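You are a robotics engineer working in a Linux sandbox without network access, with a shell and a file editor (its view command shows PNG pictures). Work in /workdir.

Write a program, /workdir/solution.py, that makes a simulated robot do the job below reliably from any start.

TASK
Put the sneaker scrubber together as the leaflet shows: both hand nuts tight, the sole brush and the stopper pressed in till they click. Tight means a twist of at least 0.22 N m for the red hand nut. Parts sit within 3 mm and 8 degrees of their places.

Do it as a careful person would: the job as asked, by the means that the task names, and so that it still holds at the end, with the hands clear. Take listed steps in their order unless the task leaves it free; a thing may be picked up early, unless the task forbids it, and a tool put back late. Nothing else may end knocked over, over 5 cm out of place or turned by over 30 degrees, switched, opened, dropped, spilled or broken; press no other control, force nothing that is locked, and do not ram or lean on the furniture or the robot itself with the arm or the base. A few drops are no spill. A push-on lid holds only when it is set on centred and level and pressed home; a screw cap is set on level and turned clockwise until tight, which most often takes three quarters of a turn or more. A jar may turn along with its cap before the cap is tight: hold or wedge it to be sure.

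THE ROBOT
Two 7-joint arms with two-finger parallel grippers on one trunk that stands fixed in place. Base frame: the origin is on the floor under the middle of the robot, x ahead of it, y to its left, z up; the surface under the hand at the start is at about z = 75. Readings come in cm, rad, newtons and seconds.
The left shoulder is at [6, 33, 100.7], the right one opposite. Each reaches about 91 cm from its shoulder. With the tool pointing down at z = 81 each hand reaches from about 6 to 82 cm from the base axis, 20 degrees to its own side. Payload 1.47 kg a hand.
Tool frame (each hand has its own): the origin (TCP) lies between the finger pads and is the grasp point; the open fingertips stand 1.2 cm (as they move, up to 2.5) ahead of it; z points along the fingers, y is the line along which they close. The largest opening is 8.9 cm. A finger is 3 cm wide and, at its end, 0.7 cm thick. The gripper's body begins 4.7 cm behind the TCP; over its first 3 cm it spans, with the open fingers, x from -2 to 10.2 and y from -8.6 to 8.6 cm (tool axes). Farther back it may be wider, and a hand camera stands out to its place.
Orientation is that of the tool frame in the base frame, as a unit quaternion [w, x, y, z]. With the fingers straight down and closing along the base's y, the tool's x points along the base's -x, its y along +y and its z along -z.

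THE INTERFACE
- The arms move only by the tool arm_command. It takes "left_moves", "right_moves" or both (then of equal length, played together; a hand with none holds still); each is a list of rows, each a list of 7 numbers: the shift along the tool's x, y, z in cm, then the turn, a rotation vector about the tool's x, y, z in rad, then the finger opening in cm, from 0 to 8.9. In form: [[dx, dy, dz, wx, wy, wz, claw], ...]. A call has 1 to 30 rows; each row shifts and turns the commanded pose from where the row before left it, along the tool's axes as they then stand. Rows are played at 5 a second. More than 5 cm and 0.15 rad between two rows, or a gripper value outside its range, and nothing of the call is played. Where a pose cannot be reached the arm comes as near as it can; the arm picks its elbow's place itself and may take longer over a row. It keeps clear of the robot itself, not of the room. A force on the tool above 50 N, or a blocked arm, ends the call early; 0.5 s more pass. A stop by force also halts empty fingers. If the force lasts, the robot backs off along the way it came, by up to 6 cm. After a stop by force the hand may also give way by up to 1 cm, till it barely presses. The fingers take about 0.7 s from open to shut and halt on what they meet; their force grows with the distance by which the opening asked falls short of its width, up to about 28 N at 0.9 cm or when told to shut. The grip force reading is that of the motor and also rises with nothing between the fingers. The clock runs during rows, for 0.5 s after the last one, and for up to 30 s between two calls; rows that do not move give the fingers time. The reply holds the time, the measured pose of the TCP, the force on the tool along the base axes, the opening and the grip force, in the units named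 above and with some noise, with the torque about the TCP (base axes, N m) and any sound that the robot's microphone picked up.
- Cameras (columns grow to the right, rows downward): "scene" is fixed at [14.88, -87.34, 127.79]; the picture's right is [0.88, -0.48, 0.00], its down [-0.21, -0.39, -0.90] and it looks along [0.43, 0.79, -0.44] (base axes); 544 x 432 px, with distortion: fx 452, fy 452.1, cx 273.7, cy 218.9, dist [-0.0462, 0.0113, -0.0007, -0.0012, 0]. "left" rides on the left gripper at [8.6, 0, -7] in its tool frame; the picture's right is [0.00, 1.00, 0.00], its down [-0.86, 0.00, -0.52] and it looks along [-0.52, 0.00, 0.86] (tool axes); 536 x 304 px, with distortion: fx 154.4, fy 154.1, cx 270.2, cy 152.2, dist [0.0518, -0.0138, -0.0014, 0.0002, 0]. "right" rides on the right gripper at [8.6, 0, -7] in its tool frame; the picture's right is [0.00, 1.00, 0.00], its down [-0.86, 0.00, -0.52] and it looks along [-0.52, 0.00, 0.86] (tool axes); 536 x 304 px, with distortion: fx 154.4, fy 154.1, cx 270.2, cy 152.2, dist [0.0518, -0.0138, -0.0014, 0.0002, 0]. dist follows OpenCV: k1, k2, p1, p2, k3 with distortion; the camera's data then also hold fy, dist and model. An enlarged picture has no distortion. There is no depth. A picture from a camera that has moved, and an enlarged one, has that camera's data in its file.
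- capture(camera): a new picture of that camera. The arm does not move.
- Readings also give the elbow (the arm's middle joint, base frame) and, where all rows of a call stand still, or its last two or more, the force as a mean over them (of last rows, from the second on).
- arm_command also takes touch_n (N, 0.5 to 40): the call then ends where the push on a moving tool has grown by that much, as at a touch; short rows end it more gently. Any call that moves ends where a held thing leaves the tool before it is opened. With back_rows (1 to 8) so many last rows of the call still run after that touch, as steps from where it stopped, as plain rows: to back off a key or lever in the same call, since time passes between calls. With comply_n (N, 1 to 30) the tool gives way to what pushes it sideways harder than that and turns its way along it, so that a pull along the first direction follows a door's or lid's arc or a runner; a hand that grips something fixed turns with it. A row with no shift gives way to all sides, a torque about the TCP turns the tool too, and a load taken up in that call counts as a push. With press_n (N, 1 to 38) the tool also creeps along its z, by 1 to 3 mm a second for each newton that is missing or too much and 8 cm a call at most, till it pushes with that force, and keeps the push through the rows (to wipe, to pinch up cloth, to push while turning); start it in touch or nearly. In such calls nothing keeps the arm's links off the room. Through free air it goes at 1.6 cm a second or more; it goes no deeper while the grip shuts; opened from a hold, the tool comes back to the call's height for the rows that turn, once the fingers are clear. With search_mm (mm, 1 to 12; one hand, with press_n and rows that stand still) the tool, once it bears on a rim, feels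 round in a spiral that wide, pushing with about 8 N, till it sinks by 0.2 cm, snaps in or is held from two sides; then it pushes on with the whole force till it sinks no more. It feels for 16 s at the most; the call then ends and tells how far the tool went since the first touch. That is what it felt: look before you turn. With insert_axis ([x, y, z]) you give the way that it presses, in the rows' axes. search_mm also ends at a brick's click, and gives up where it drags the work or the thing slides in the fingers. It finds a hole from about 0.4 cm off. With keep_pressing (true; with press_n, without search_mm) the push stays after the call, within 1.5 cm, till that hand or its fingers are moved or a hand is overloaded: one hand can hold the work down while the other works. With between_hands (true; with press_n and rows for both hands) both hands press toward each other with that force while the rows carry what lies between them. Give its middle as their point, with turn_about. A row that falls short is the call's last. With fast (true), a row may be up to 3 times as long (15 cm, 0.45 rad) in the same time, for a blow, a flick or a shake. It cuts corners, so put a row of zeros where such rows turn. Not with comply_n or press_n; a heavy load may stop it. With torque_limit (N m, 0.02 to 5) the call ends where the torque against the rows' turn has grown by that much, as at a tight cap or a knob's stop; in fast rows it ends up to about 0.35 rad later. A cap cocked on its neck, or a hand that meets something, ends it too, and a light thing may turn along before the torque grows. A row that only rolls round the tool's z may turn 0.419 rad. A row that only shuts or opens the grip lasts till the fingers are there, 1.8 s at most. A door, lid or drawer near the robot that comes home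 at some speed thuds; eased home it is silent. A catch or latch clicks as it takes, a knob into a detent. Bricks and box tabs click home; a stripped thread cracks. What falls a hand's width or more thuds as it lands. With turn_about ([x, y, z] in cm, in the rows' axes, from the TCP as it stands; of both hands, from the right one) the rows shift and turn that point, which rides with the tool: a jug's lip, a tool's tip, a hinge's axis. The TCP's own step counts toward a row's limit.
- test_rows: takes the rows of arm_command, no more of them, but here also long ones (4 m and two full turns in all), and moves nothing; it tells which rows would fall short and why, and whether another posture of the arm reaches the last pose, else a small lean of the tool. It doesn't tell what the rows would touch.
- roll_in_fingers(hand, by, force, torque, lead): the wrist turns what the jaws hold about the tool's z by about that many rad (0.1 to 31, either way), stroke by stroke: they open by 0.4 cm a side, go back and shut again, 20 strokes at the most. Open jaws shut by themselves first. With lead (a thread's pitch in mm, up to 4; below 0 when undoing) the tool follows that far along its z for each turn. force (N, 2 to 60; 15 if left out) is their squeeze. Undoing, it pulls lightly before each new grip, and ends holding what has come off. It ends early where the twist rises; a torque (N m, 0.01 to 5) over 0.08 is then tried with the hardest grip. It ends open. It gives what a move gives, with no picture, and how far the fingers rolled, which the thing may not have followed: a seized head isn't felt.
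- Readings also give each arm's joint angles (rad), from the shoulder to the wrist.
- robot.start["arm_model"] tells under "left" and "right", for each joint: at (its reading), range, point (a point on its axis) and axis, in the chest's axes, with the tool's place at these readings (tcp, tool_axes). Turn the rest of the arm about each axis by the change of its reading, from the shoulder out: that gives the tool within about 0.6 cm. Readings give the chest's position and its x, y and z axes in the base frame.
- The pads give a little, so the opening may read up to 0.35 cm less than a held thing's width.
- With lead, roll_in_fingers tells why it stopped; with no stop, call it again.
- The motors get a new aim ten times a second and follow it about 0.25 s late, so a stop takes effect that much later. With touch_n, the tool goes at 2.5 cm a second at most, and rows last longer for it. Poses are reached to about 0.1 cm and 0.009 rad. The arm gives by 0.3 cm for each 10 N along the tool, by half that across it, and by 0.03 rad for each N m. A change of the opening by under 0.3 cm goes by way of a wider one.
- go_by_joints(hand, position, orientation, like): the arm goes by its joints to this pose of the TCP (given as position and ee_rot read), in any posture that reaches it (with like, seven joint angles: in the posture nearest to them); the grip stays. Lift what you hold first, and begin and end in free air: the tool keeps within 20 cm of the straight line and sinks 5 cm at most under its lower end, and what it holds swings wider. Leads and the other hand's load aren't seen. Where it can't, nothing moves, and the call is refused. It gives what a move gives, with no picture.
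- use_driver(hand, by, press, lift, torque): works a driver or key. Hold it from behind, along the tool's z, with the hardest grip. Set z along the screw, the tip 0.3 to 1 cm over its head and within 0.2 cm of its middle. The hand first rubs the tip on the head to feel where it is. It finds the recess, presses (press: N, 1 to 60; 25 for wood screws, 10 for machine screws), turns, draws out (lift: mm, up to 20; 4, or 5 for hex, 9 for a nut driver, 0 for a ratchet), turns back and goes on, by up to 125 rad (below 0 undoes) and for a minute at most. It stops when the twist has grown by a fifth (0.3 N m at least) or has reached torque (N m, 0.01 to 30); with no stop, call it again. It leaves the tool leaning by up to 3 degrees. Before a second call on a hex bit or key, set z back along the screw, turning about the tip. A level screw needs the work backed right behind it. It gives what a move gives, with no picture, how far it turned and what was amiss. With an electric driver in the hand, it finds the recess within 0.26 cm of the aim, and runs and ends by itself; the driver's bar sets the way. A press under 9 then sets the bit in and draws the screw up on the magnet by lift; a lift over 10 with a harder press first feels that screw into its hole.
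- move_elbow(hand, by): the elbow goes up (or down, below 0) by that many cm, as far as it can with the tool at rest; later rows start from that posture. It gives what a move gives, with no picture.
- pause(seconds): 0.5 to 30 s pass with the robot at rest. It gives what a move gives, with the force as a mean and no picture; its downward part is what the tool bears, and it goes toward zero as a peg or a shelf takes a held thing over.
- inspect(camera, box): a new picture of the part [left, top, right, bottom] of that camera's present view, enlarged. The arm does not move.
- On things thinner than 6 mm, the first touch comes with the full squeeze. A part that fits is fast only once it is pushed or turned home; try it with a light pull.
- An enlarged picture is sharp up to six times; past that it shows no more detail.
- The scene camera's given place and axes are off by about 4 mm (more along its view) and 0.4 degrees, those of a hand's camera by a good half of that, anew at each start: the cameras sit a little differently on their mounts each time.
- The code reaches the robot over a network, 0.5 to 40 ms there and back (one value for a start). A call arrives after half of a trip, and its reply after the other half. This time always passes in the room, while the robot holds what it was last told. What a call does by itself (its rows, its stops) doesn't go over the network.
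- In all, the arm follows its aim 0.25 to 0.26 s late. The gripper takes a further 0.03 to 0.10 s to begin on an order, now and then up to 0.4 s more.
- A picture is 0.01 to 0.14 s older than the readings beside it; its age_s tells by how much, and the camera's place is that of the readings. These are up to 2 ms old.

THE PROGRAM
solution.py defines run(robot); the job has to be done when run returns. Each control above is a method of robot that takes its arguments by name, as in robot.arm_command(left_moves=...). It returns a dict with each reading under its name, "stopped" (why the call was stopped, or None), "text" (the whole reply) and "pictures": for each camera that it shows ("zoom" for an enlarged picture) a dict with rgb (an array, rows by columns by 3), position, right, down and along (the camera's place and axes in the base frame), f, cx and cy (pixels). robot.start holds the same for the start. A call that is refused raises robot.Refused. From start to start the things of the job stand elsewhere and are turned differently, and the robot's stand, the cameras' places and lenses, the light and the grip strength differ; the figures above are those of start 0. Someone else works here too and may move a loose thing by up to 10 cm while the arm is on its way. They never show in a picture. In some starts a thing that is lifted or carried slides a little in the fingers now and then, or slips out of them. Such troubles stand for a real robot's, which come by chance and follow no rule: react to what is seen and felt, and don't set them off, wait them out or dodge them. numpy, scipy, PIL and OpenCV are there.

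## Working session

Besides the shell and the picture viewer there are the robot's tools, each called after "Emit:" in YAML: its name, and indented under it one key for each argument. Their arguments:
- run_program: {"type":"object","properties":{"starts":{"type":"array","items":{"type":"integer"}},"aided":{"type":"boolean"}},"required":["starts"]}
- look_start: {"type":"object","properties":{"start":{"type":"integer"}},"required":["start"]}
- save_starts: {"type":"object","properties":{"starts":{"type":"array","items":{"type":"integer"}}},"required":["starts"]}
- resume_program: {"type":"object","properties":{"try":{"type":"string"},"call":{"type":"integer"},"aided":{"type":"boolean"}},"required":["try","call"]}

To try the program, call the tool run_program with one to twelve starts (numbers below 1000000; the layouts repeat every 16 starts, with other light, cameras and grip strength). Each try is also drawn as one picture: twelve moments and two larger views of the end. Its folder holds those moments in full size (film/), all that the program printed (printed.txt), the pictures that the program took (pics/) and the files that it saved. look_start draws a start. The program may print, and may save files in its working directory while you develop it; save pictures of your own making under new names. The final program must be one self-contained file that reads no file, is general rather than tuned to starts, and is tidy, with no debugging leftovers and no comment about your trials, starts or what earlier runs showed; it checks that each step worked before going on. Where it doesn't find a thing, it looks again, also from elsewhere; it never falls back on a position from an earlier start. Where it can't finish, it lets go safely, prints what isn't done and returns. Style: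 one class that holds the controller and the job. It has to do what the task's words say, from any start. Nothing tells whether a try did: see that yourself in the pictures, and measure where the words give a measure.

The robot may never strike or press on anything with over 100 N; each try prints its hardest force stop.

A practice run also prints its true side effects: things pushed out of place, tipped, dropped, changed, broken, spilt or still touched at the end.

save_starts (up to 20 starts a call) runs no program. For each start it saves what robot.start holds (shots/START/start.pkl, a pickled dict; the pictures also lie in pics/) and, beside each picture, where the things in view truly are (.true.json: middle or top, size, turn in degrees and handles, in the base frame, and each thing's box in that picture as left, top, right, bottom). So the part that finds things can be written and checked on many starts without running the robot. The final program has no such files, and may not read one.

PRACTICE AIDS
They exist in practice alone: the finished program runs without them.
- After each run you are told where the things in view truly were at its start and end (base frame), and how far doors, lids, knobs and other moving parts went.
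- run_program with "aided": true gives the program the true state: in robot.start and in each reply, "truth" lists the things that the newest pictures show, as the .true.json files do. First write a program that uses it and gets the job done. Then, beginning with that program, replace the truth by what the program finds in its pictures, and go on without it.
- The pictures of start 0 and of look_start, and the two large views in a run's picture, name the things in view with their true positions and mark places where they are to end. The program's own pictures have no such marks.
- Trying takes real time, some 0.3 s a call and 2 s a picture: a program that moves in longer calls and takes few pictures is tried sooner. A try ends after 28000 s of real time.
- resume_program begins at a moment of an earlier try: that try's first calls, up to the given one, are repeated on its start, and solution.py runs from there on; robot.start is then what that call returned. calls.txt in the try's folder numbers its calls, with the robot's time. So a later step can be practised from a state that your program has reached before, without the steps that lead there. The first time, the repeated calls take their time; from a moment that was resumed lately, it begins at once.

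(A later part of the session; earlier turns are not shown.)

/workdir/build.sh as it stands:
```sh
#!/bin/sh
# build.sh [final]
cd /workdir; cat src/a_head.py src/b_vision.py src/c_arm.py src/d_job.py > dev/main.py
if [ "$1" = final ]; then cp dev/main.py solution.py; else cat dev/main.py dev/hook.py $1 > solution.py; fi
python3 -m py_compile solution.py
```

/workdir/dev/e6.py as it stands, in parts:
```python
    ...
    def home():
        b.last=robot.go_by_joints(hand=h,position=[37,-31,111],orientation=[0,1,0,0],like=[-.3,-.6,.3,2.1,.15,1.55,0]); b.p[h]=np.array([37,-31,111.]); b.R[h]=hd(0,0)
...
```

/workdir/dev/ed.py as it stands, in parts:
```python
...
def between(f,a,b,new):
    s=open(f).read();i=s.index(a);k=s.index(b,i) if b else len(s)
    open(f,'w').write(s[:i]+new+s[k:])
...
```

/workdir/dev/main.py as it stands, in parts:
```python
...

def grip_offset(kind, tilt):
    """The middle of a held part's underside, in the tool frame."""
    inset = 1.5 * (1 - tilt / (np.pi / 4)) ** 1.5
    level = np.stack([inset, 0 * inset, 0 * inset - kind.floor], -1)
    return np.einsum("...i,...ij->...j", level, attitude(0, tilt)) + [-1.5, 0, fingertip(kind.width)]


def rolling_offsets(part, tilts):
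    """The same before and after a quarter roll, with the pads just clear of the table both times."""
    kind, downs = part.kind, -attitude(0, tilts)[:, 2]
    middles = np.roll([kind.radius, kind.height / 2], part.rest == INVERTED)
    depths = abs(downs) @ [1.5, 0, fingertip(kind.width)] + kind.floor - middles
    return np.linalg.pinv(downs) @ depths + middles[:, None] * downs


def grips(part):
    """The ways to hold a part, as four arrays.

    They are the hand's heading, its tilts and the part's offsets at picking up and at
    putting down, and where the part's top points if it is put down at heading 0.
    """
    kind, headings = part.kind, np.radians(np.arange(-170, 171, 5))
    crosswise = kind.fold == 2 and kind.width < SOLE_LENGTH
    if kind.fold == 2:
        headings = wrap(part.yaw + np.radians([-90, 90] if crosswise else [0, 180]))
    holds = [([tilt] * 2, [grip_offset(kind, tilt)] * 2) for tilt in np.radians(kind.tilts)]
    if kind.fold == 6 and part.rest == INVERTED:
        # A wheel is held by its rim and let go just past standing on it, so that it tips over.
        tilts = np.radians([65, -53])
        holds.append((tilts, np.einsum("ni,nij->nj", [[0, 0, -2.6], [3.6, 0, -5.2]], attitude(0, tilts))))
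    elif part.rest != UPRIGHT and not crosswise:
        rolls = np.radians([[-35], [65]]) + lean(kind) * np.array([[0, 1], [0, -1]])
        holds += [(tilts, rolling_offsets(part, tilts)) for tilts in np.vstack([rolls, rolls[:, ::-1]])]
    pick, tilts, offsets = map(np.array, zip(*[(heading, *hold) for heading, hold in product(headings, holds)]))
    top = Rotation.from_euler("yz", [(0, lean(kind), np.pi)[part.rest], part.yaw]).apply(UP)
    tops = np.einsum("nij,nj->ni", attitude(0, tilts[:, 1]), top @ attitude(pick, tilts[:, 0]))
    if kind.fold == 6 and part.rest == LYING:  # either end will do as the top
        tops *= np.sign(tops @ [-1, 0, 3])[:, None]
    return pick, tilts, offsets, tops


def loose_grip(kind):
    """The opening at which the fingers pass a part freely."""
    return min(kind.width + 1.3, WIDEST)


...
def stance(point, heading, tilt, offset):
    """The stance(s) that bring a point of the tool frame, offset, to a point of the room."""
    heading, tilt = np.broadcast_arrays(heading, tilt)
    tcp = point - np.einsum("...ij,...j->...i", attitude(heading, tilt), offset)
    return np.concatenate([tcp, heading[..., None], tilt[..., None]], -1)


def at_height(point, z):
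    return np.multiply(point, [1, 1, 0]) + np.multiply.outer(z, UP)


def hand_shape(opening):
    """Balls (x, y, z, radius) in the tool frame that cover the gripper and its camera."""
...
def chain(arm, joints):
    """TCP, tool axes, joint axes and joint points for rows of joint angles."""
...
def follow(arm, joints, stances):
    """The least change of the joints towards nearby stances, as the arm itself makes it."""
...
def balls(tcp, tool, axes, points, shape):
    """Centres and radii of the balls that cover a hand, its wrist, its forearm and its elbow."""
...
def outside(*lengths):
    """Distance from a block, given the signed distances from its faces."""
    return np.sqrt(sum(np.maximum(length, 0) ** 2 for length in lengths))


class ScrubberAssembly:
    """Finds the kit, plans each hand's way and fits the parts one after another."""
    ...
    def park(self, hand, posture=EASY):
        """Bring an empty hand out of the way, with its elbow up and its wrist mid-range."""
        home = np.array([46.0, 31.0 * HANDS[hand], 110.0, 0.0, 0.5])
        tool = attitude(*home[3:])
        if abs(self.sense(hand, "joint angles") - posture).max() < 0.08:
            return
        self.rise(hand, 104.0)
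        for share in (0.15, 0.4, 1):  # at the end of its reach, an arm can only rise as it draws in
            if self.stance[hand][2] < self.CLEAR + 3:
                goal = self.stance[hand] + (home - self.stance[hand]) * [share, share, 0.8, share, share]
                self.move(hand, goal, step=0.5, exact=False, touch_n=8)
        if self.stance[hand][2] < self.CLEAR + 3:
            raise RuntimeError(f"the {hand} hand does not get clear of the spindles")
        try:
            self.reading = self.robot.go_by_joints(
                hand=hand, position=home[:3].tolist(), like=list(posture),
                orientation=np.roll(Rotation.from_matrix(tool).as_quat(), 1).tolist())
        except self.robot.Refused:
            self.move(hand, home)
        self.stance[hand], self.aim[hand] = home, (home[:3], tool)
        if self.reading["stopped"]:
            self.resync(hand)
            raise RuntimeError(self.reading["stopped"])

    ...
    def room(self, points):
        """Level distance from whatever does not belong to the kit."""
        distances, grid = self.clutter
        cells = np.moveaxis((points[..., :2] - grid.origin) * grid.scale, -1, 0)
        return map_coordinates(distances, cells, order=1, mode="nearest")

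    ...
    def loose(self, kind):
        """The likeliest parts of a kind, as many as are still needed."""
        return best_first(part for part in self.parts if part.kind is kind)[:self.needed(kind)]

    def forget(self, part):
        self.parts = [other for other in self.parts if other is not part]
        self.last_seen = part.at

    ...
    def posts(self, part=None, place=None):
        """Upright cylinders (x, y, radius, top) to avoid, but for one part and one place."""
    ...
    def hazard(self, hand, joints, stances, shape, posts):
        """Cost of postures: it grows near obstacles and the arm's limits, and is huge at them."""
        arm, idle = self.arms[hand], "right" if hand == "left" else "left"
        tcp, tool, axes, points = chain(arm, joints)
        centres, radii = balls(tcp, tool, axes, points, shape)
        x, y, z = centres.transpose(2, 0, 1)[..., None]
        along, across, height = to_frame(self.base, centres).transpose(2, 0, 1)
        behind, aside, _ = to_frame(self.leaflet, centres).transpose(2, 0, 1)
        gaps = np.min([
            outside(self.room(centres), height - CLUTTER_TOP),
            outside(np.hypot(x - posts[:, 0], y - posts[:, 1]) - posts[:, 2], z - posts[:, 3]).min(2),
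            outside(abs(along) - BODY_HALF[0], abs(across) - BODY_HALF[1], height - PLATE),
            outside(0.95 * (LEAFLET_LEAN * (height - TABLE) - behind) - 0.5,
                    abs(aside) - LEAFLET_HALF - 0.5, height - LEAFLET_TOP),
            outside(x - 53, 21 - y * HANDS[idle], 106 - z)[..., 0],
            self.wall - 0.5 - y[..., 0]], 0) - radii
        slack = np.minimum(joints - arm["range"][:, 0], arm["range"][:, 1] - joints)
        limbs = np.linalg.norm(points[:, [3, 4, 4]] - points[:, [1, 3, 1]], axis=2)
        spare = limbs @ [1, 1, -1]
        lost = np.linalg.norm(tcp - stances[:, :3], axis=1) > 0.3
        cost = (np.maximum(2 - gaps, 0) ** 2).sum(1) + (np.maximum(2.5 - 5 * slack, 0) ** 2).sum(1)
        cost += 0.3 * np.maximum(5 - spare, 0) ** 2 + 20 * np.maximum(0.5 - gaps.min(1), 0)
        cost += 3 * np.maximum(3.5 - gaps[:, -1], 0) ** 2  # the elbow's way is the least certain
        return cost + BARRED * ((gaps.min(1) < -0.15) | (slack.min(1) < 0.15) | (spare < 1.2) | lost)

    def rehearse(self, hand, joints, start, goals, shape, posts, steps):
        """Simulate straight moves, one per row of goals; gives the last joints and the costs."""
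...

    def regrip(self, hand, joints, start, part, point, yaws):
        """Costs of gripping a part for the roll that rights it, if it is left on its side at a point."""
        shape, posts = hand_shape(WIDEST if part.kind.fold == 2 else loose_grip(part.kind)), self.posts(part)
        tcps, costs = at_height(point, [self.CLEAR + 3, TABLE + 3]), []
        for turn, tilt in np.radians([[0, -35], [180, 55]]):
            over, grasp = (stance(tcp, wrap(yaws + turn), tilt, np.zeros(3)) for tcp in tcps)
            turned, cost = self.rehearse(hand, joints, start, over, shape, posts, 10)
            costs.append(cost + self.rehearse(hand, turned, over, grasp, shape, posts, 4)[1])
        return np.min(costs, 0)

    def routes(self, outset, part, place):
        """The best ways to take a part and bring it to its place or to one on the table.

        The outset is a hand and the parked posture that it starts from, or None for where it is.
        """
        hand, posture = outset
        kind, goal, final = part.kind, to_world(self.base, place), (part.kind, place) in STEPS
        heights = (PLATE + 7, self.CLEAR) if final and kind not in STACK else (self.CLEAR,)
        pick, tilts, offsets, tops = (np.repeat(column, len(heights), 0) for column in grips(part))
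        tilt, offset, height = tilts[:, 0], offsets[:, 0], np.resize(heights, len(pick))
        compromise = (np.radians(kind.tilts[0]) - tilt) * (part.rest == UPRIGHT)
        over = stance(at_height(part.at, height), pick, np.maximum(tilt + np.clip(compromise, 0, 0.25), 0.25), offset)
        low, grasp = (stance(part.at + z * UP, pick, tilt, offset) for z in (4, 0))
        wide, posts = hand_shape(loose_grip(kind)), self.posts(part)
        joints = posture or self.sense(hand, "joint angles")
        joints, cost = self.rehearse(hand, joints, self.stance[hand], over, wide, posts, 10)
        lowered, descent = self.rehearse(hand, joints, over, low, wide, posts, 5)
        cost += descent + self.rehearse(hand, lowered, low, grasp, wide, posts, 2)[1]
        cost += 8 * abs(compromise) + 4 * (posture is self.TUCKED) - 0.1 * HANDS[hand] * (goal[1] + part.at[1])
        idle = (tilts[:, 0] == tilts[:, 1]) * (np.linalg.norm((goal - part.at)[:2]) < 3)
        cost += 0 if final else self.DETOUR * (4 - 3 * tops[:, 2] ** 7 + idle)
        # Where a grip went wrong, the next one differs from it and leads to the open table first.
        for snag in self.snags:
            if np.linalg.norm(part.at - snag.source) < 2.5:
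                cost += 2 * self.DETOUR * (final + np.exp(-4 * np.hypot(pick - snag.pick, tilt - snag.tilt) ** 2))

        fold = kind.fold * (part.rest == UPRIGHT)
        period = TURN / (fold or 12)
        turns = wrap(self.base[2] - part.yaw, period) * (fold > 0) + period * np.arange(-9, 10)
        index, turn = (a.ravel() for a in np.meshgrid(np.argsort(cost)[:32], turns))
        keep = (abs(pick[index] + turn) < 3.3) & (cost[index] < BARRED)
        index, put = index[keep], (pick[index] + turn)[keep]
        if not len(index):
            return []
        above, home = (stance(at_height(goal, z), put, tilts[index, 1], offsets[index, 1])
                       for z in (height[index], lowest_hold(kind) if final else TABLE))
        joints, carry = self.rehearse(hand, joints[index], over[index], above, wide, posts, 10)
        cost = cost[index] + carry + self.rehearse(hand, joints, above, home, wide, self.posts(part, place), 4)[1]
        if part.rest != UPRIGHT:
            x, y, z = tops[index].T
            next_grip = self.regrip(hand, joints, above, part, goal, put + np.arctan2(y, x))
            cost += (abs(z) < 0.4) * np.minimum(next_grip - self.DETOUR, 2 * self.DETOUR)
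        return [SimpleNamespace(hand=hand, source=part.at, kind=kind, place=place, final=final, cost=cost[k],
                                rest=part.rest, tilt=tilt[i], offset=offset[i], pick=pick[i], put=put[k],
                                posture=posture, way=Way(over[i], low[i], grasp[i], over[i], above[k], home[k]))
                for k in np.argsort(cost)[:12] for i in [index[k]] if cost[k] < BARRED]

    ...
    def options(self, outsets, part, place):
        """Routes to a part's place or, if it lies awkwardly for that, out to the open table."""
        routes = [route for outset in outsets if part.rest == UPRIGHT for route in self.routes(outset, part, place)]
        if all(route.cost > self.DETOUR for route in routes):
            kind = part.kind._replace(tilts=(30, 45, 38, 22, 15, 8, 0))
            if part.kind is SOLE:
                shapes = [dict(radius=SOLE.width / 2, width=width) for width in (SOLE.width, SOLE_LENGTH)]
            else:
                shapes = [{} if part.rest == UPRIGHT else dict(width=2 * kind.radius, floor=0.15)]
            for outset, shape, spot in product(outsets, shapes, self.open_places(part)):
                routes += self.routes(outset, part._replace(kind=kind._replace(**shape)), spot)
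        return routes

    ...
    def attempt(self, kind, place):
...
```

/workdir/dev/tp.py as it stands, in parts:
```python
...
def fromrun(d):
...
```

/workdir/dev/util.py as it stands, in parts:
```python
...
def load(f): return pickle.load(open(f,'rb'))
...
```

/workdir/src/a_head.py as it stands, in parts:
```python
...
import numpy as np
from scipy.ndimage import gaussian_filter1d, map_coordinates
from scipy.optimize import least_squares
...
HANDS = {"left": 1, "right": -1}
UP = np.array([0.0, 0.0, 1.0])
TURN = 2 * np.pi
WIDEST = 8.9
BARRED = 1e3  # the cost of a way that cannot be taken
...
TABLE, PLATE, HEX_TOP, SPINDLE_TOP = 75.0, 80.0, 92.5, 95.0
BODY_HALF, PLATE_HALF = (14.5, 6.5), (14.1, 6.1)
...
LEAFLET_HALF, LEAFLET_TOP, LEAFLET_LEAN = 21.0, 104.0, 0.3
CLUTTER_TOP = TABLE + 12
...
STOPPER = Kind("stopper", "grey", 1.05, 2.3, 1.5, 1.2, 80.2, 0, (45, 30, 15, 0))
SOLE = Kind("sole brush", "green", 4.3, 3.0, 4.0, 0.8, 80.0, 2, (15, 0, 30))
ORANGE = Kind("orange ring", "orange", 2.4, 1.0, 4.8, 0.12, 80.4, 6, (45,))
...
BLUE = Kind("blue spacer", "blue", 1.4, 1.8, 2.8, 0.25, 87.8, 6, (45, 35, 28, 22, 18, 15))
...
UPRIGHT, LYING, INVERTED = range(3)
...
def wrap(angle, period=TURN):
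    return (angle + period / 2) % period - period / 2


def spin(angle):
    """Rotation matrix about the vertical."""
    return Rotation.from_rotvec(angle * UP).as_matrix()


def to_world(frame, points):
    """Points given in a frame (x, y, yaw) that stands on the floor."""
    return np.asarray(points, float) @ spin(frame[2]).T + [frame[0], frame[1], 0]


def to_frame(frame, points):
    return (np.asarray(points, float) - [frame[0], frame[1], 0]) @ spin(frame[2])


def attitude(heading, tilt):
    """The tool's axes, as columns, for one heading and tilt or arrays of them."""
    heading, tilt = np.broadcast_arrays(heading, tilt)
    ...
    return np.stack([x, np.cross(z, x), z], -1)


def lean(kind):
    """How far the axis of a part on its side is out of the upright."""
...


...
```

```bash
cd /workdir && cat runs/033_start63/log.txt | cut -c1-220 | head -80; cat runs/031_start700004/printed.txt | head -30
```

```text
          fit_base [ 0.01 -0.49  0.04] 127.875
  146.9 #37 base [51.01 -5.99  4.71] leaflet [66.    1.    0.03] {'left': array([-0.25,  0.08,  0.13,  0.  , -0.  ,  0.  ]), 'right': array([ 0.27,  0.3 , -0.74, -0.  ,  0.  , -0.  ])}
  146.9 #37 [('sole brush', 31.7, -1.1, 0.92), ('hand nut', 61.8, -0.4, 0.92), ('hand nut', 29.0, 24.4, 0.89), ('white brush', 35.0, 16.5, 0.75), ('orange ring', 58.3, 18.9, 0.74), ('orange ring', 36.9, -18.2, 0.74), ('b
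  161.9 #41 [('hand nut', 61.8, -0.3, 0.92), ('orange ring', 58.3, 18.9, 0.75), ('black brush', 46.8, 16.2, 0.7), ('steel ring', 39.6, -4.3, 0.5), ('sole brush', 31.7, -1.1, 0.92), ('hand nut', 29.0, 24.4, 0.89), ('white
  174.3 #44 [('orange ring', 58.4, 18.9, 0.74), ('blue spacer', 37.8, 8.1, 0.73), ('orange ring', 37.0, -18.3, 0.68), ('yellow brush', 37.7, 30.0, 0.67), ('black brush', 46.9, 16.2, 0.65), ('steel ring', 39.7, -4.4, 0.65
  186.9 #47 [('hand nut', 61.8, -0.3, 0.91), ('orange ring', 58.3, 18.9, 0.71), ('blue spacer', 37.8, 8.1, 0.73), ('orange ring', 37.0, -18.3, 0.68), ('yellow brush', 37.7, 30.0, 0.67), ('black brush', 46.9, 16.2, 0.65),
  186.9 #48   spot stopper [58.83 -6.88 75.  ] NONE
  200.6 #51 [('orange ring', 36.9, -18.3, 0.74), ('white brush', 44.6, -28.0, 0.72), ('steel ring', 39.7, -4.4, 0.7), ('black brush', 48.5, -40.4, 0.67), ('blue spacer', 37.8, 8.1, 0.64), ('hand nut', 61.8, -0.3, 0.91), 
  200.6 #52   spot stopper [ 51.4  -36.82  75.  ] NONE
  213.0 #55 [('hand nut', 61.7, -0.3, 0.79), ('blue spacer', 68.2, -25.1, 0.71), ('black brush', 48.5, -40.3, 0.46), ('orange ring', 36.9, -18.3, 0.74), ('white brush', 44.6, -28.0, 0.72), ('steel ring', 39.7, -4.4, 0.7)
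  224.0 #58 [('black brush', 46.9, 16.1, 0.71), ('blue spacer', 37.7, 8.1, 0.7), ('orange ring', 58.3, 18.8, 0.7), ('steel ring', 49.2, 33.8, 0.69), ('yellow brush', 37.7, 29.9, 0.66), ('hand nut', 61.7, -0.3, 0.79), ('b
  234.4 #61 [('orange ring', 58.3, 18.8, 0.72), ('steel ring', 49.2, 33.7, 0.69), ('black brush', 46.9, 16.1, 0.71), ('blue spacer', 37.7, 8.1, 0.7), ('yellow brush', 37.7, 29.9, 0.66), ('hand nut', 61.7, -0.3, 0.79), ('
  234.4 #62   spot stopper [58.84  4.62 75.  ] NONE
  234.4 #63   spot stopper [58.84  4.62 75.  ] NONE
  248.9 #66 [('sole brush', 31.6, -1.0, 0.95), ('hand nut', 29.0, 24.5, 0.9), ('blue spacer', 37.7, 8.1, 0.73), ('steel ring', 39.6, -4.3, 0.7), ('white brush', 35.0, 16.5, 0.66), ('black brush', 46.9, 16.2, 0.53), ('ora
  248.9 #67   spot stopper [30.15  6.3  75.  ] [ 0.04 -0.61  0.  ] yaw 219.9 score 0.41 LYING
  248.9 #68   spot stopper [23.69  9.03 75.  ] NONE
  263.1 #71 [('sole brush', 31.6, -1.2, 0.98), ('orange ring', 36.9, -18.3, 0.79), ('white brush', 44.6, -28.0, 0.73), ('yellow brush', 33.1, -33.6, 0.71), ('steel ring', 39.6, -4.4, 0.67), ('hand nut', 29.0, 24.5, 0.9),
  263.1 #72   spot stopper [30.2  6.  75. ] [ 0.05 -0.16  0.  ] yaw 75.0 score 0.52 LYING
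  272.7 #74 route stopper left dq 0.02 cost 61.3 tilt/pick/put [  8. 100. 160.] ('DETOUR', array([53.73, 26.33,  0.  ]))
  283.0 #76   spot stopper [30.25  5.84 75.  ] [-0.35  0.41  0.  ] yaw 305.0 score 0.47 LYING
  283.0 #77 route stopper left cost 60.2 tilt/pick/put [  8. 105.  75.] ('DETOUR', array([53.73, 26.33,  0.  ]))
  308.0 #84    > arm_command ['stopped in row 12 (left hand): TOUCH']
  310.9 #85 before release [53.68 26.29 77.89  1.31  0.14] 2.07 [0.7 0.2 0.3]
          fit_base [ 0.02 -0.02 -0.05] 146.0
  320.1 #94 [('orange ring', 58.3, 18.9, 0.73), ('black brush', 46.9, 16.2, 0.71), ('steel ring', 49.2, 33.8, 0.69), ('sole brush', 31.6, -1.2, 0.98), ('orange ring', 36.9, -18.3, 0.79), ('white brush', 44.6, -28.0, 0.73
  320.1 #95   spot stopper [53.81 26.2  75.  ] [ 0.   -0.01  0.  ] yaw 262.5 score 0.49 LYING
  328.5 #97 route stopper left dq 0.01 cost 39.4 tilt/pick/put [ -35.  -95. -155.] ('DETOUR', array([42.26, 23.06,  0.  ]))
  338.4 #99   spot stopper [53.81 26.19 75.  ] NONE
  338.4 #99 !!! SETBACK in install it is not where it was [3.35, 8.91]
          fit_base [ 0.02 -0.01 -0.05] 146.0
  347.8 #106 [('orange ring', 58.3, 18.8, 0.73), ('steel ring', 49.2, 33.7, 0.68), ('black brush', 46.9, 16.1, 0.66), ('sole brush', 31.6, -1.2, 0.98), ('orange ring', 36.9, -18.3, 0.79), ('white brush', 44.6, -28.0, 0.7
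  347.8 #107   spot stopper [53.82 26.1  75.  ] [-0.04  0.04  0.  ] yaw 262.5 score 0.49 LYING
  347.8 #108   spot stopper [43.9  13.94 75.  ] NONE
  357.6 #110 route stopper left dq 0.01 cost 63.7 tilt/pick/put [  0. -35. -35.] ('DETOUR', array([42.26, 23.06,  0.  ]))
  366.3 #112   spot stopper [53.78 26.14 75.  ] NONE
  366.3 #112 !!! SETBACK in install it is not where it was [3.36, 8.91]
          fit_base [ 0.01 -0.03 -0.06] 142.0
  374.3 #119 [('orange ring', 58.3, 18.8, 0.71), ('black brush', 46.9, 16.1, 0.69), ('steel ring', 49.2, 33.7, 0.69), ('sole brush', 31.6, -1.2, 0.98), ('orange ring', 36.9, -18.3, 0.79), ('white brush', 44.6, -28.0, 0.7
  374.3 #120   spot stopper [53.8 26.1 75. ] [-0.05 -0.01  0.  ] yaw 262.5 score 0.49 LYING
  381.9 #122 route stopper left dq 0.01 cost 68.1 tilt/pick/put [30. 95. 95.] ('DETOUR', array([42.26, 23.06,  0.  ]))
  390.9 #124   spot stopper [53.75 26.1  75.  ] [0.06 0.04 0.  ] yaw 262.5 score 0.50 LYING
  390.9 #125 route stopper left cost 63.7 tilt/pick/put [  8. 105. 105.] ('DETOUR', array([42.26, 23.06,  0.  ]))
  417.1 #133 before release [42.25 23.08 77.73  1.83  0.14] 2.05 [ 0.5 -0.6  0.9]
          fit_base [ 0.01 -0.   -0.05] 139.0
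  427.1 #142 [('hand nut', 29.0, 24.4, 0.94), ('sole brush', 31.7, -0.9, 0.91), ('steel ring', 49.2, 33.8, 0.69), ('black brush', 46.9, 16.2, 0.69), ('blue spacer', 37.7, 8.1, 0.67), ('yellow brush', 37.7, 30.0, 0.67), (
  427.1 #143   spot stopper [42.72 22.94 75.  ] [-0.03 -0.03  0.  ] yaw 276.7 score 0.42 LYING
  427.1 #144   spot stopper [46.16  9.77 75.  ] NONE
  440.1 #147 [('hand nut', 29.1, 24.4, 0.87), ('white brush', 35.1, 16.5, 0.72), ('blue spacer', 37.8, 8.0, 0.7), ('yellow brush', 37.7, 29.9, 0.66), ('black brush', 46.9, 16.1, 0.48), ('sole brush', 31.7, -0.9, 0.91), (
  440.1 #148   spot stopper [42.65 22.88 75.  ] [ 0.06 -0.02  0.  ] yaw 276.7 score 0.50 LYING
  440.1 #149   spot stopper [23.93 34.56 75.  ] NONE
  450.9 #151 route stopper left dq 0.01 cost 57.0 tilt/pick/put [  8. -60. -60.] ('DETOUR', array([53.73, 26.33,  0.  ]))
  459.8 #153   spot stopper [42.71 22.86 75.  ] NONE
  459.8 #153 !!! SETBACK in install it is not where it was [3.35, 8.91]
          fit_base [ 0.02 -0.01 -0.04] 143.0
  467.8 #160 [('sole brush', 31.6, -0.9, 0.91), ('hand nut', 29.0, 24.4, 0.89), ('white brush', 35.0, 16.5, 0.7), ('blue spacer', 37.7, 8.1, 0.69), ('steel ring', 49.1, 33.8, 0.66), ('yellow brush', 37.6, 30.0, 0.66), ('
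  467.8 #161   spot stopper [42.53 22.86 75.  ] [0.05 0.06 0.  ] yaw 276.7 score 0.41 LYING
  467.8 #162   spot stopper [46.1   9.61 75.  ] NONE
  479.6 #165 [('hand nut', 29.0, 24.4, 0.84), ('blue spacer', 37.7, 8.1, 0.72), ('white brush', 35.1, 16.5, 0.7), ('yellow brush', 37.7, 30.0, 0.63), ('black brush', 46.9, 16.2, 0.53), ('sole brush', 31.6, -0.9, 0.91), (
  479.6 #166   spot stopper [42.57 22.97 75.  ] [ 0.07 -0.06  0.  ] yaw 276.7 score 0.49 LYING
  479.6 #167   spot stopper [23.9  34.68 75.  ] NONE
  490.1 #169 route stopper left dq 0.01 cost 59.5 tilt/pick/put [  8. 110. 110.] ('DETOUR', array([53.73, 26.33,  0.  ]))
  500.0 #171   spot stopper [42.63 22.91 75.  ] [0.06 0.02 0.  ] yaw 283.8 score 0.48 LYING
  500.0 #172 route stopper left cost 59.8 tilt/pick/put [  22.  125. -115.] ('DETOUR', array([53.73, 26.33,  0.  ]))
  529.3 #180    > arm_command ['stopped in row 12 (left hand): TOUCH']
  532.3 #181 before release [53.8  26.49 78.04 -2.01  0.38] 2.1 [ 0.4 -0.1 -0.4]
blue spacer: stopped in row 14 (left hand): the held thing left the tool; the commanded pose is now the measured one
blue spacer: no hand has a free way
blue spacer: no hand has a free way
blue spacer: no hand has a free way
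blue spacer: no hand has a free way
blue spacer: no hand has a free way
blue spacer: no hand has a free way
blue spacer: no hand has a free way
blue spacer: no hand has a free way
blue spacer: no hand has a free way
blue spacer: no hand has a free way
blue spacer: no hand has a free way
blue spacer: no hand has a free way
blue spacer: no hand has a free way
Not done: blue spacer, white brush, white brush, steel ring, steel ring, hand nut, hand nut
```

```bash
cd /workdir && cat > dev/why.py <<'EOF'
from dev.tp import *
import dev.main as M
NAMES=['clutter','posts','base','leaflet','idle','wall']
def explain(j,hand,joints,stances,shape,posts):
    arm, idle = j.arms[hand], "right" if hand == "left" else "left"
    tcp, tool, axes, points = chain(arm, joints)
    centres, radii = balls(tcp, tool, axes, points, shape)
    x, y, z = centres.transpose(2, 0, 1)[..., None]
    along, across, height = to_frame(j.base, centres).transpose(2, 0, 1)
    behind, aside, _ = to_frame(j.leaflet, centres).transpose(2, 0, 1)
    G=np.array([outside(j.room(centres), height - CLUTTER_TOP),
            outside(np.hypot(x - posts[:, 0], y - posts[:, 1]) - posts[:, 2], z - posts[:, 3]).min(2),
            outside(abs(along) - BODY_HALF[0], abs(across) - BODY_HALF[1], height - PLATE),
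            outside(0.95 * (LEAFLET_LEAN * (height - TABLE) - behind) - 0.5, abs(aside) - LEAFLET_HALF - 0.5, height - LEAFLET_TOP),
            outside(x - 53, 21 - y * HANDS[idle], 106 - z)[..., 0], j.wall - 0.5 - y[..., 0]]) - radii
    slack = np.minimum(joints - arm["range"][:, 0], arm["range"][:, 1] - joints)
    limbs = np.linalg.norm(points[:, [3, 4, 4]] - points[:, [1, 3, 1]], axis=2); spare = limbs @ [1, 1, -1]
    lost = np.linalg.norm(tcp - stances[:, :3], axis=1)
    o=[]
    for i in range(len(joints)):
        g=G[:,i];a,b=np.unravel_index(g.argmin(),g.shape)
        o.append(f'{NAMES[a]}/b{b} {g.min():.1f} j{slack[i].argmin()} {slack[i].min():.2f} sp {spare[i]:.1f} lost {lost[i]:.1f}')
    return o
def trace(j,hand,joints,start,goal,shape,posts,steps):
    worst=(-1,'');joints=np.array([joints],float).reshape(1,7)
    for share in np.arange(1,steps+1)/steps:
        st=(start+share*(goal-start))[None];joints=follow(j.arms[hand],joints,st);c=j.hazard(hand,joints,st,shape,posts)[0]
        if c>worst[0]: worst=(c,f'{c:.0f}@{share:.1f} '+explain(j,hand,joints,st,shape,posts)[0])
    return joints[0],worst[1] if worst[0]>8 else 'ok'
def why(j,part):
    kind=part.kind._replace(tilts=(30,),width=2*part.kind.radius,floor=.15);part=part._replace(kind=kind)
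    pick,tilts,offsets,tops=grips(part)
    for t in np.unique(tilts,axis=0):
      if t[0]==t[1]: continue
      I=np.flatnonzero((tilts==t).all(1)&(tops[:,2]>.999))
      for i in I[:2]:
        for hand,post in j.OUTSETS[:2]:
            over = stance(at_height(part.at, j.CLEAR), pick[i], max(tilts[i,0],.25), offsets[i,0]); low,grasp=(stance(part.at+z*UP,pick[i],tilts[i,0],offsets[i,0]) for z in (4,0))
            sh,po=hand_shape(loose_grip(kind)),j.posts(part)
            q,a=trace(j,hand,post,j.stance[hand],over,sh,po,10);q,b=trace(j,hand,q,over,low,sh,po,5);q,c=trace(j,hand,q,low,grasp,sh,po,2)
            print('  ',np.degrees(t).round(),f'{np.degrees(pick[i]):.0f}',hand[0],'|',a,'|',b,'|',c)
if __name__=='__main__':
    j=fromrun('runs/018_start31');p=j.loose(STOPPER)[0];j.forget(p);print(j.base,j.leaflet,j.wall,p.at)
    for at,yaw in (((30.2,6),305),((53.8,26.1),262),((42.6,22.9),277)):
        q=p._replace(at=np.array([*at,75.]),yaw=np.radians(yaw),rest=LYING);print(at,yaw);why(j,q)
EOF
cat src/a_head.py src/b_vision.py src/c_arm.py src/d_job.py > dev/main.py; python3 -m dev.why; python3 -c "
import pickle;st=pickle.load(open('shots/0/start.pkl','rb'));print(st['arm_model']['left']['range'])"
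```

```text
[51.01 -5.98  4.71] [66.    1.    0.03] 48.0 [26.79 11.1  75.  ]
(30.2, 6) 305
   [-35.  65.] -55 l | ok | ok | 1046@1.0 posts/b4 -0.7 j3 1.20 sp 18.5 lost 0.0
   [-35.  65.] -55 r | ok | ok | 1046@1.0 posts/b4 -0.7 j3 0.86 sp 26.9 lost 0.0
   [-35.  65.] -55 l | ok | ok | 1046@1.0 posts/b4 -0.7 j3 1.20 sp 18.5 lost 0.0
   [-35.  65.] -55 r | ok | ok | 1046@1.0 posts/b4 -0.7 j3 0.86 sp 26.9 lost 0.0
   [ 65. -35.] 125 l | 1303@1.0 idle/b30 -5.2 j5 0.56 sp 4.4 lost 0.0 | 1296@0.2 idle/b30 -5.2 j5 0.61 sp 5.1 lost 0.0 | 1088@1.0 posts/b15 -1.0 j1 0.41 sp 5.9 lost 0.0
   [ 65. -35.] 125 r | ok | ok | 1087@1.0 posts/b15 -1.0 j6 0.28 sp 24.8 lost 0.0
   [ 65. -35.] 125 l | 1303@1.0 idle/b30 -5.2 j5 0.56 sp 4.4 lost 0.0 | 1296@0.2 idle/b30 -5.2 j5 0.61 sp 5.1 lost 0.0 | 1088@1.0 posts/b15 -1.0 j1 0.41 sp 5.9 lost 0.0
   [ 65. -35.] 125 r | ok | ok | 1087@1.0 posts/b15 -1.0 j6 0.28 sp 24.8 lost 0.0
(53.8, 26.1) 262
   [-35.  65.] -100 l | ok | ok | 13@1.0 posts/b24 0.0 j3 1.10 sp 20.8 lost 0.0
   [-35.  65.] -100 r | 1050@0.7 idle/b22 -1.1 j3 0.64 sp 0.3 lost 0.0 | 1144@0.6 idle/b21 -3.3 j2 0.57 sp 1.9 lost 1.0 | 14@1.0 posts/b24 0.0 j2 0.31 sp 7.3 lost 0.0
   [-35.  65.] -100 l | ok | ok | 13@1.0 posts/b24 0.0 j3 1.10 sp 20.8 lost 0.0
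   [-35.  65.] -100 r | 1050@0.7 idle/b22 -1.1 j3 0.64 sp 0.3 lost 0.0 | 1144@0.6 idle/b21 -3.3 j2 0.57 sp 1.9 lost 1.0 | 14@1.0 posts/b24 0.0 j2 0.31 sp 7.3 lost 0.0
   [ 65. -35.] 80 l | ok | 1187@1.0 posts/b22 -4.3 j1 0.64 sp 17.7 lost 0.0 | 1250@1.0 posts/b22 -4.3 j1 0.59 sp 17.0 lost 0.0
   [ 65. -35.] 80 r | 1052@1.0 idle/b24 -1.5 j6 1.15 sp 11.3 lost 0.0 | 1153@1.0 posts/b22 -4.3 j6 0.62 sp 10.1 lost 0.0 | 1191@1.0 posts/b22 -4.3 j6 0.54 sp 9.4 lost 0.0
   [ 65. -35.] 80 l | ok | 1187@1.0 posts/b22 -4.3 j1 0.64 sp 17.7 lost 0.0 | 1250@1.0 posts/b22 -4.3 j1 0.59 sp 17.0 lost 0.0
   [ 65. -35.] 80 r | 1052@1.0 idle/b24 -1.5 j6 1.15 sp 11.3 lost 0.0 | 1153@1.0 posts/b22 -4.3 j6 0.62 sp 10.1 lost 0.0 | 1191@1.0 posts/b22 -4.3 j6 0.54 sp 9.4 lost 0.0
(42.6, 22.9) 277
   [-35.  65.] -85 l | ok | 1112@1.0 posts/b31 -3.6 j3 0.94 sp 24.8 lost 0.0 | 1106@1.0 posts/b31 -2.4 j3 0.94 sp 24.9 lost 0.0
   [-35.  65.] -85 r | 1444@0.9 idle/b22 -5.2 j3 0.68 sp 0.4 lost 2.1 | 1421@0.2 idle/b22 -5.2 j3 0.48 sp 0.0 lost 0.1 | 1065@1.0 base/b24 -1.3 j2 0.72 sp 13.9 lost 0.0
   [-35.  65.] -85 l | ok | 1112@1.0 posts/b31 -3.6 j3 0.94 sp 24.8 lost 0.0 | 1106@1.0 posts/b31 -2.4 j3 0.94 sp 24.9 lost 0.0
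   [-35.  65.] -85 r | 1444@0.9 idle/b22 -5.2 j3 0.68 sp 0.4 lost 2.1 | 1421@0.2 idle/b22 -5.2 j3 0.48 sp 0.0 lost 0.1 | 1065@1.0 base/b24 -1.3 j2 0.72 sp 13.9 lost 0.0
   [ 65. -35.] 95 l | ok | 1070@1.0 posts/b31 -1.8 j1 0.58 sp 17.8 lost 0.0 | 1158@1.0 posts/b31 -2.1 j1 0.53 sp 17.2 lost 0.0
   [ 65. -35.] 95 r | ok | 9@1.0 base/b23 0.2 j6 0.59 sp 17.2 lost 0.0 | 1106@1.0 posts/b6 -1.2 j6 0.53 sp 16.4 lost 0.0
   [ 65. -35.] 95 l | ok | 1070@1.0 posts/b31 -1.8 j1 0.58 sp 17.8 lost 0.0 | 1158@1.0 posts/b31 -2.1 j1 0.53 sp 17.2 lost 0.0
   [ 65. -35.] 95 r | ok | 9@1.0 base/b23 0.2 j6 0.59 sp 17.2 lost 0.0 | 1106@1.0 posts/b6 -1.2 j6 0.53 sp 16.4 lost 0.0
[[-3.05433, 3.05433], [-2.02458, 2.05949], [-3.05433, 3.05433], [-0.05236, 3.15905], [-3.05433, 3.05433], [-1.65806, 3.10669], [-3.05433, 3.05433]]
```

Emit:
look_start:
  start: 63

```text
time: 0.0
left_position: [40.0, 33.85, 110.75]
left_ee_rot: [0.0, 0.0, 1.0, 0.0]
left_force: [-0.2, 0.2, -0.1]
left_ft_torque: [-0.02, -0.03, 0.02]
left_gripper_width: 8.89
left_finger_force: 0.1
left_joint angles: [-0.826, -0.572, 0.562, 2.061, 0.293, 1.58, 2.805]
left_elbow: [-0.3, 22.24, 127.73]
right_position: [46.25, -1.76, 106.46]
right_ee_rot: [0.0, 0.0, 1.0, 0.0]
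right_force: [0.4, -0.7, 1.0]
right_ft_torque: [-0.02, 0.02, 0.0]
right_gripper_width: 8.91
right_finger_force: 0.0
right_joint angles: [0.44, 0.106, 0.236, 1.637, -0.024, 1.401, -2.463]
right_elbow: [12.9, -28.43, 129.11]
chest position: [-0.02, 0.0, 100.68]
chest axes: [[1.0, 0.0, 0.0], [0.0, 1.0, 0.0], [0.0, 0.0, 1.0]]
pictures: runs/034_start63/pics/000_scene.png, runs/034_start63/pics/000_right.png, runs/034_start63/pics/000_left.png
```

View /workdir/runs/034_start63/pics/000_scene.png

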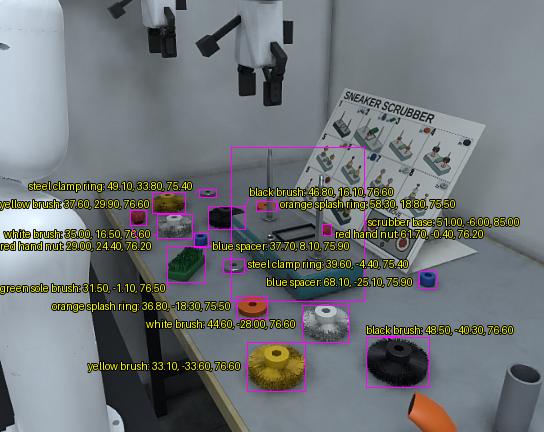

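```bash
cd /workdir && cat dev/ed.py && cat > dev/chain2.py <<'EOF'
from dev.tp import *
from multiprocessing import Pool
def one(a):
    d,seed=a; rng=np.random.default_rng(seed+hash(int(d.split('start')[1]))*100)
    j=fromrun(d);i=rng.choice([0,8,9,8,9,14,15])
    for _ in range(i):
        k,pl=j.todo[0];side=to_world(j.base,pl)[1]-j.base[1]
        j.forget(sorted(j.loose(k),key=lambda p:-side*p.at[1])[0]);j.todo.pop(0)
    k,pl=j.todo[0];side=to_world(j.base,pl)[1]-j.base[1];p=sorted(j.loose(k),key=lambda p:-side*p.at[1])[0]
    err=rng.uniform(-.4,.4)
    def gaps(at):
        a,b,_=to_frame(j.base,at);be,asd,_=to_frame(j.leaflet,at)
        return np.array([outside(abs(a)-14.5,abs(b)-6.5),outside(-be+err,abs(asd)-21)+.26*k.radius,min(np.linalg.norm(o.at-at)-o.kind.radius for o in j.parts if o is not p) if len(j.parts)>1 else 9,j.wall-at[1],at[0]-26,85-np.hypot(*at[:2]),j.room(at[None])[0]])-k.radius
    while True:
        at=p.at+rng.uniform(0,1)*(at_height(to_world(j.base,pl),75)-p.at)+rng.uniform(0,6)*spin(rng.uniform(0,7))[:,0]
        if gaps(at).min()<.2: continue
        w=rng.uniform(0,TURN)
        while gaps(at).min()>0: at=at+.1*spin(w)[:,0]
        hit=gaps(at).argmin()
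        if hit<3: break
    j.forget(p);p=p._replace(at=at,yaw=w+rng.choice([-1,1])*np.pi/2,rest=LYING if rng.random()<.75 else UPRIGHT)
    o=f'{d[-2:]} {k.name[:4]} {["base","leaf","part"][hit]}';T=0
    for go in range(7):
        o+=f' | {"ULI"[p.rest]} {p.at[:2].round()} {np.degrees(wrap(p.yaw)):.0f}'
        t=time.process_time();R=sorted(j.options(j.OUTSETS,p,pl),key=lambda r:r.cost);T=max(T,time.process_time()-t)
        if not R: return -1,o+' NONE',T,hit,0
        r=R[0]
        if go==0: c0=r.cost
        if r.final: return go,o,T,hit,c0
        o+=f' {r.hand[0]} {np.degrees([r.tilt,r.way.home[4]]).round()} c{r.cost:.0f}'
        ax={0:UP,2:-UP,1:Rotation.from_euler('yz',[lean(k),p.yaw]).apply(UP)}[p.rest]
        ax=attitude(*r.way.home[3:])@(ax@attitude(*r.way.grasp[3:]))
        p=p._replace(at=at_height(to_world(j.base,r.place)+rng.normal(0,.5,3),75),yaw=(np.arctan2(ax[1],ax[0]) if abs(ax[2])<.4 else p.yaw+r.put-r.pick)+rng.normal(0,.17 if k is not SOLE else .01),rest=LYING if abs(ax[2])<.4 else UPRIGHT if ax[2]>0 or k in (BLUE,ORANGE) else INVERTED)
    return -2,o+' LOOP',T,hit,c0
if __name__=='__main__':
    cv2.setNumThreads(1)
    with Pool() as P: R=P.map(one,[(d,s) for s in range(int(sys.argv[1])) for d in sys.argv[2:]],1)
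    for h in range(3): print(["base","leaf","part"][h],*np.unique([r[0] for r in R if r[3]==h],return_counts=True),'dear',sum(r[4]>200 for r in R if r[3]==h))
    print('cpu',np.median([r[2] for r in R]),max(r[2] for r in R))
    for r in [r for r in R if r[0]<0 or r[0]>3][:24]: print(r[1][:200])
EOF
export OMP_NUM_THREADS=1 OPENBLAS_NUM_THREADS=1; time python3 -m dev.chain2 4 $(cat dev/RUNS)
```

```text
def sub(f,*pairs):
    s=open(f).read()
    for a,b in pairs:
        assert s.count(a)==1,(a,s.count(a))
        s=s.replace(a,b)
    open(f,'w').write(s)
def between(f,a,b,new):
    s=open(f).read();i=s.index(a);k=s.index(b,i) if b else len(s)
    open(f,'w').write(s[:i]+new+s[k:])
J='src/d_job.py'
base [-1  0  1  2  3] [14  2 10  9  3] dear 0
leaf [-1  1  2] [8 2 1] dear 0
part [0 1 2] [ 3  2 10] dear 0
cpu 4.510187637000001 9.258189094
19 hand base | U [ 60. -19.] 33 NONE
25 blue base | U [69. -9.] -80 NONE
30 hand leaf | L [ 81. -17.] -101 NONE
16 blue base | L [ 77. -21.] 49 NONE
33 blue leaf | U [ 79. -27.] -64 NONE
36 blue base | L [64.  6.] -75 NONE
23 blue base | L [56. -5.] -111 NONE
24 blue base | U [46.  0.] 79 NONE
16 blue base | U [62. -2.] 83 NONE
33 blue leaf | U [ 80. -22.] -102 NONE
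36 hand leaf | L [71. -2.] 171 NONE
37 hand leaf | U [ 78. -15.] 131 NONE
23 stop base | U [41.  1.] 97 NONE
24 hand leaf | L [ 72. -23.] 112 NONE
25 blue base | L [ 69. -10.] -64 NONE
27 hand leaf | L [83.  2.] -24 NONE
28 blue base | U [58. -9.] 107 NONE
31 hand leaf | L [65. 13.] 96 NONE
16 hand base | L [ 77. -21.] 107 NONE
36 blue base | U [63.  2.] -100 NONE
27 blue base | L [74.  3.] -111 NONE
28 blue base | L [ 58. -14.] -111 NONE
real	4m16.546s
user	7m5.424s
sys	1m15.152s
```

```bash
cd /workdir && python3 - <<'EOF'
from dev.ed import *
sub('src/a_head.py',("from scipy.ndimage import gaussian_filter1d, map_coordinates","from scipy.ndimage import gaussian_filter1d, map_coordinates, maximum_filter1d"))
sub('src/c_arm.py',
('''def grip_offset(kind, tilt):
    """The middle of a held part's underside, in the tool frame."""
    inset = 1.5 * (1 - tilt / (np.pi / 4)) ** 1.5
''','''def grip_offset(kind, tilt, edge=0):
    """The middle of a held part's underside in the tool frame; at an edge of 1 or -1 it juts out of the pads."""
    inset = 1.5 * (1 - tilt / (np.pi / 4)) ** 1.5 + 0.45 * edge * (kind.height - kind.floor)
'''),
('''def grips(part):
    """The ways to hold a part, as four arrays.

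    They are the hand's heading, its tilts and the part's offsets at picking up and at
    putting down, and where the part's top points if it is put down at heading 0.
''','''def grips(part, edges):
    """The ways to hold a part, as five arrays.

    They are the hand's heading, its tilts and the part's offsets at picking up and at putting
    down, the edge of the pads, and where the part's top points if it is put down at heading 0.
'''),
('''    holds = [([tilt] * 2, [grip_offset(kind, tilt)] * 2) for tilt in np.radians(kind.tilts)]
''','''    holds = [([tilt] * 2, [grip_offset(kind, tilt, edge)] * 2, edge)
             for tilt, edge in product(np.radians(kind.tilts), edges) if tilt * edge >= 0]
'''),
("[3.6, 0, -5.2]], attitude(0, tilts))))","[3.6, 0, -5.2]], attitude(0, tilts)), 0))"),
("holds += [(tilts, rolling_offsets(part, tilts)) for","holds += [(tilts, rolling_offsets(part, tilts), 0) for"),
("    pick, tilts, offsets = map(np.array, zip(","    pick, tilts, offsets, edge = map(np.array, zip("),
("    return pick, tilts, offsets, tops","    return pick, tilts, offsets, edge, tops"),
('''def at_height(point, z):''','''def parked(hand):
    """The stance in which a hand waits."""
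    return np.array([46.0, 31.0 * HANDS[hand], 110.0, 0.0, 0.5])


def at_height(point, z):'''))
sub(J,
("        home = np.array([46.0, 31.0 * HANDS[hand], 110.0, 0.0, 0.5])\n","        home = parked(hand)\n"),
("        pick, tilts, offsets, tops = (np.repeat(column, len(heights), 0) for column in grips(part))\n",
 "        pick, tilts, offsets, edge, tops = (np.repeat(column, len(heights), 0)\n                                            for column in grips(part, [0] if final else [0, 1, -1]))\n"),
("self.DETOUR * (4 - 3 * tops[:, 2] ** 7 + idle)","self.DETOUR * (4 - 3 * tops[:, 2] ** 7 + idle + abs(edge) / 2)"),
('''        # Where a grip went wrong, the next one differs from it and leads to the open table first.
        for snag in self.snags:
            if np.linalg.norm(part.at - snag.source) < 2.5:
''','''        # Where a look or a grip went wrong, the next one differs from it and leads to the open table first.
        for snag in self.snags:
            if np.linalg.norm(part.at - snag.source) < 2.5 and (posture or not snag.posture):
'''),
("self.regrip(hand, joints, above, part, goal, put + np.arctan2(y, x))","self.regrip(part, goal, put + np.arctan2(y, x))"),
("tilts=(30, 45, 38, 22, 15, 8, 0))","tilts=(30, 45, 38, 20, 10, 0, -12))"),
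('''        return cost + BARRED * ((gaps.min(1) < -0.15) | (slack.min(1) < 0.15) | (spare < 1.2) | lost)
''','''        # As a last resort, the fingers may feel their way where there seems to be just no room.
        cost += BARRED / 5 * (gaps.min(1) < -0.15)
        hits = (gaps < np.where(radii < 1, -0.9, -0.15)).any(1)
        return cost + BARRED * (hits | (slack.min(1) < 0.15) | (spare < 1.2) | lost)
'''))
between(J,"    def regrip(","    def routes(",'''    def regrip(self, part, point, yaws):
        """Costs of gripping a part for the roll that rights it, if it is left on its side at about these yaws."""
        shape, posts = hand_shape(WIDEST if part.kind.fold == 2 else loose_grip(part.kind)), self.posts(part)
        tcps, headings, costs = at_height(point, [self.CLEAR + 3, TABLE + 3]), np.radians(np.arange(0, 360, 10)), []
        for hand, (turn, tilt) in product(HANDS, np.radians([[0, -35], [180, 60]])):
            over, grasp = (stance(tcp, wrap(headings + turn), tilt, np.zeros(3)) for tcp in tcps)
            joints, cost = self.rehearse(hand, self.EASY, parked(hand), over, shape, posts, 10)
            costs.append(cost + self.rehearse(hand, joints, over, grasp, shape, posts, 4)[1])
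        return np.interp(yaws, headings, maximum_filter1d(np.min(costs, 0), 3, mode="wrap"), period=TURN)

''')
EOF
cat src/a_head.py src/b_vision.py src/c_arm.py src/d_job.py > dev/main.py
export OMP_NUM_THREADS=1 OPENBLAS_NUM_THREADS=1; time python3 -m dev.chain2 4 $(cat dev/RUNS)
```

```text
base [-1  0  1  2] [ 3  3 15 17] dear 3
leaf [-1  1  2  3] [1 5 4 1] dear 5
part [0 1 2] [ 3  2 10] dear 0
cpu 6.769471897999999 9.17109653
36 blue base | L [64.  6.] -75 NONE
27 hand leaf | L [83.  2.] -24 NONE
27 blue base | L [74.  3.] -111 NONE
28 blue base | L [ 58. -14.] -111 NONE
real	5m56.182s
user	10m27.113s
sys	1m7.512s
```

```bash
cd /workdir && python3 - <<'EOF'
from dev.ed import *
sub('src/c_arm.py',("level = np.stack([inset, 0 * inset, 0 * inset - kind.floor], -1)","level = np.stack([inset, 0 * inset, 3 * np.minimum(np.sin(tilt), 0) - kind.floor], -1)"))
EOF
cat src/a_head.py src/b_vision.py src/c_arm.py src/d_job.py > dev/main.py
cat > dev/w2.py <<'EOF'
from dev.why import *
j=fromrun('runs/018_start36');print(j.base,j.leaflet)
for _ in range(8):
    k,pl=j.todo[0];side=to_world(j.base,pl)[1]-j.base[1]
    j.forget(sorted(j.loose(k),key=lambda p:-side*p.at[1])[0]);j.todo.pop(0)
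k,pl=j.todo[0]
p=j.loose(k)[0];j.forget(p)
for at,yaw in (((70.4,13.7),0),((64,6),-75)):
    q=p._replace(at=np.array([*at,75.]),yaw=np.radians(yaw),rest=LYING);print(to_frame(j.leaflet,q.at),to_frame(j.base,q.at))
    R=sorted(j.options(j.OUTSETS,q,pl),key=lambda r:r.cost)
    for r in R[:40:8]: print(r.hand,round(r.cost),np.degrees([r.tilt,r.pick,r.put,r.way.home[4]]).round(),r.offset)
EOF
python3 -m dev.w2; grep -n "" runs/031_start700004/calls.txt | sed -n '1,3p'; grep -n "left the tool" runs/031_start700004/calls.txt | cut -c1-200; wc -l runs/031_start700004/calls.txt; ls runs/031_start700004 runs/031_start700004/pics | head -100 | tr '\n' ' '; ls dev/x_*
```

```text
[55.    1.11  4.57] [73.   -6.    0.05]
[-1.57 19.81 75.  ] [-14.71  13.39  75.  ]
left 310 [ 38. -20.  10.  38.] [-0.93  0.    3.11]
left 315 [ 38. -20. -20.  38.] [-0.93  0.    3.11]
left 318 [ 38. -25. -25.  38.] [-0.93  0.    3.11]
left 319 [ 45. -20. -20.  45.] [-1.08  0.    3.1 ]
left 322 [ 45. -20. -20.  45.] [-1.08  0.    3.1 ]
[-8.36 12.45 75.  ] [-6.15  8.18 75.  ]
1:1 1.2 s arm_command
2:2 2.5 s arm_command
3:3 6.3 s go_by_joints
323 runs/031_start700004/calls.txt
runs/031_start700004: calls.txt film film.png pics printed.txt solution.py  runs/031_start700004/pics: 000_left.json 000_left.png 000_right.json 000_right.png 000_scene.json 000_scene.png 007_zoom.json 007_zoom.png 010_zoom.json 010_zoom.png 012_zoom.json 012_zoom.png 016_zoom.json 016_zoom.png 018_zoom.json 018_zoom.png 021_zoom.json 021_zoom.png 023_zoom.json 023_zoom.png 025_zoom.json 025_zoom.png 028_zoom.json 028_zoom.png 031_zoom.json 031_zoom.png 033_zoom.json 033_zoom.png 036_zoom.json 036_zoom.png 038_zoom.json 038_zoom.png 043_zoom.json 043_zoom.png 046_zoom.json 046_zoom.png 048_zoom.json 048_zoom.png 051_zoom.json 051_zoom.png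 058_zoom.json 058_zoom.png 063_zoom.json 063_zoom.png 071_zoom.json 071_zoom.png 080_zoom.json 080_zoom.png 083_zoom.json 083_zoom.png 088_zoom.json 088_zoom.png 095_zoom.json 095_zoom.png 104_zoom.json 104_zoom.png 107_zoom.json 107_zoom.png 112_zoom.json 112_zoom.png 119_zoom.json 119_zoom.png 127_zoom.json 127_zoom.png 130_zoom.json 130_zoom.png 134_zoom.json 134_zoom.png 138_zoom.json 138_zoom.png 145_zoom.json 145_zoom.png 153_zoom.json 153_zoom.png 156_zoom.json 156_zoom.png 159_zoom.json 159_zoom.png 164_zoom.json 164_zoom.png 171_zoom.json 171_zoom.png 179_zoom.json 179_zoom.png 182_zoom.json 182_zoom.png 185_zoom.json 185_zoom.png 190_zoom.json 190_zoom.png 196_zoom.json dev/x_drop.py
dev/x_first.py
dev/x_flip.py
dev/x_probe.py
dev/x_sole.py
dev/x_tumble.py
dev/x_wrist.py
```

```bash
cd /workdir && sed -n '222,250p' runs/031_start700004/calls.txt | tr '\n' ';'; cat > dev/x_skip.py <<'EOF'

def run(robot):
    job = ScrubberAssembly(robot)
    job.todo = job.todo[9:]
    print(any(job.attempt(*job.todo[0]) for _ in range(6)))
EOF
./build.sh dev/x_skip.py
```

```text
222 359.8 s test_rows;223 363.4 s arm_command;224 363.4 s inspect;225 364.1 s test_rows;226 364.9 s arm_command;227 367.4 s arm_command;228 367.4 s inspect;229 370.8 s arm_command;230 372.3 s arm_command;231 377.1 s arm_command;232 377.8 s arm_command;233 379.9 s arm_command;234 379.9 s inspect;235 381.3 s arm_command;236 385.4 s arm_command;237 387.9 s arm_command;238 388.9 s arm_command;239 390.4 s arm_command;240 391.5 s arm_command;241 391.5 s inspect;242 392.3 s arm_command;243 394.7 s go_by_joints;244 394.8 s inspect;245 395.6 s test_rows;246 398.7 s arm_command;247 398.7 s inspect;248 399.4 s test_rows;249 400.3 s arm_command;250 402.8 s arm_command;
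```

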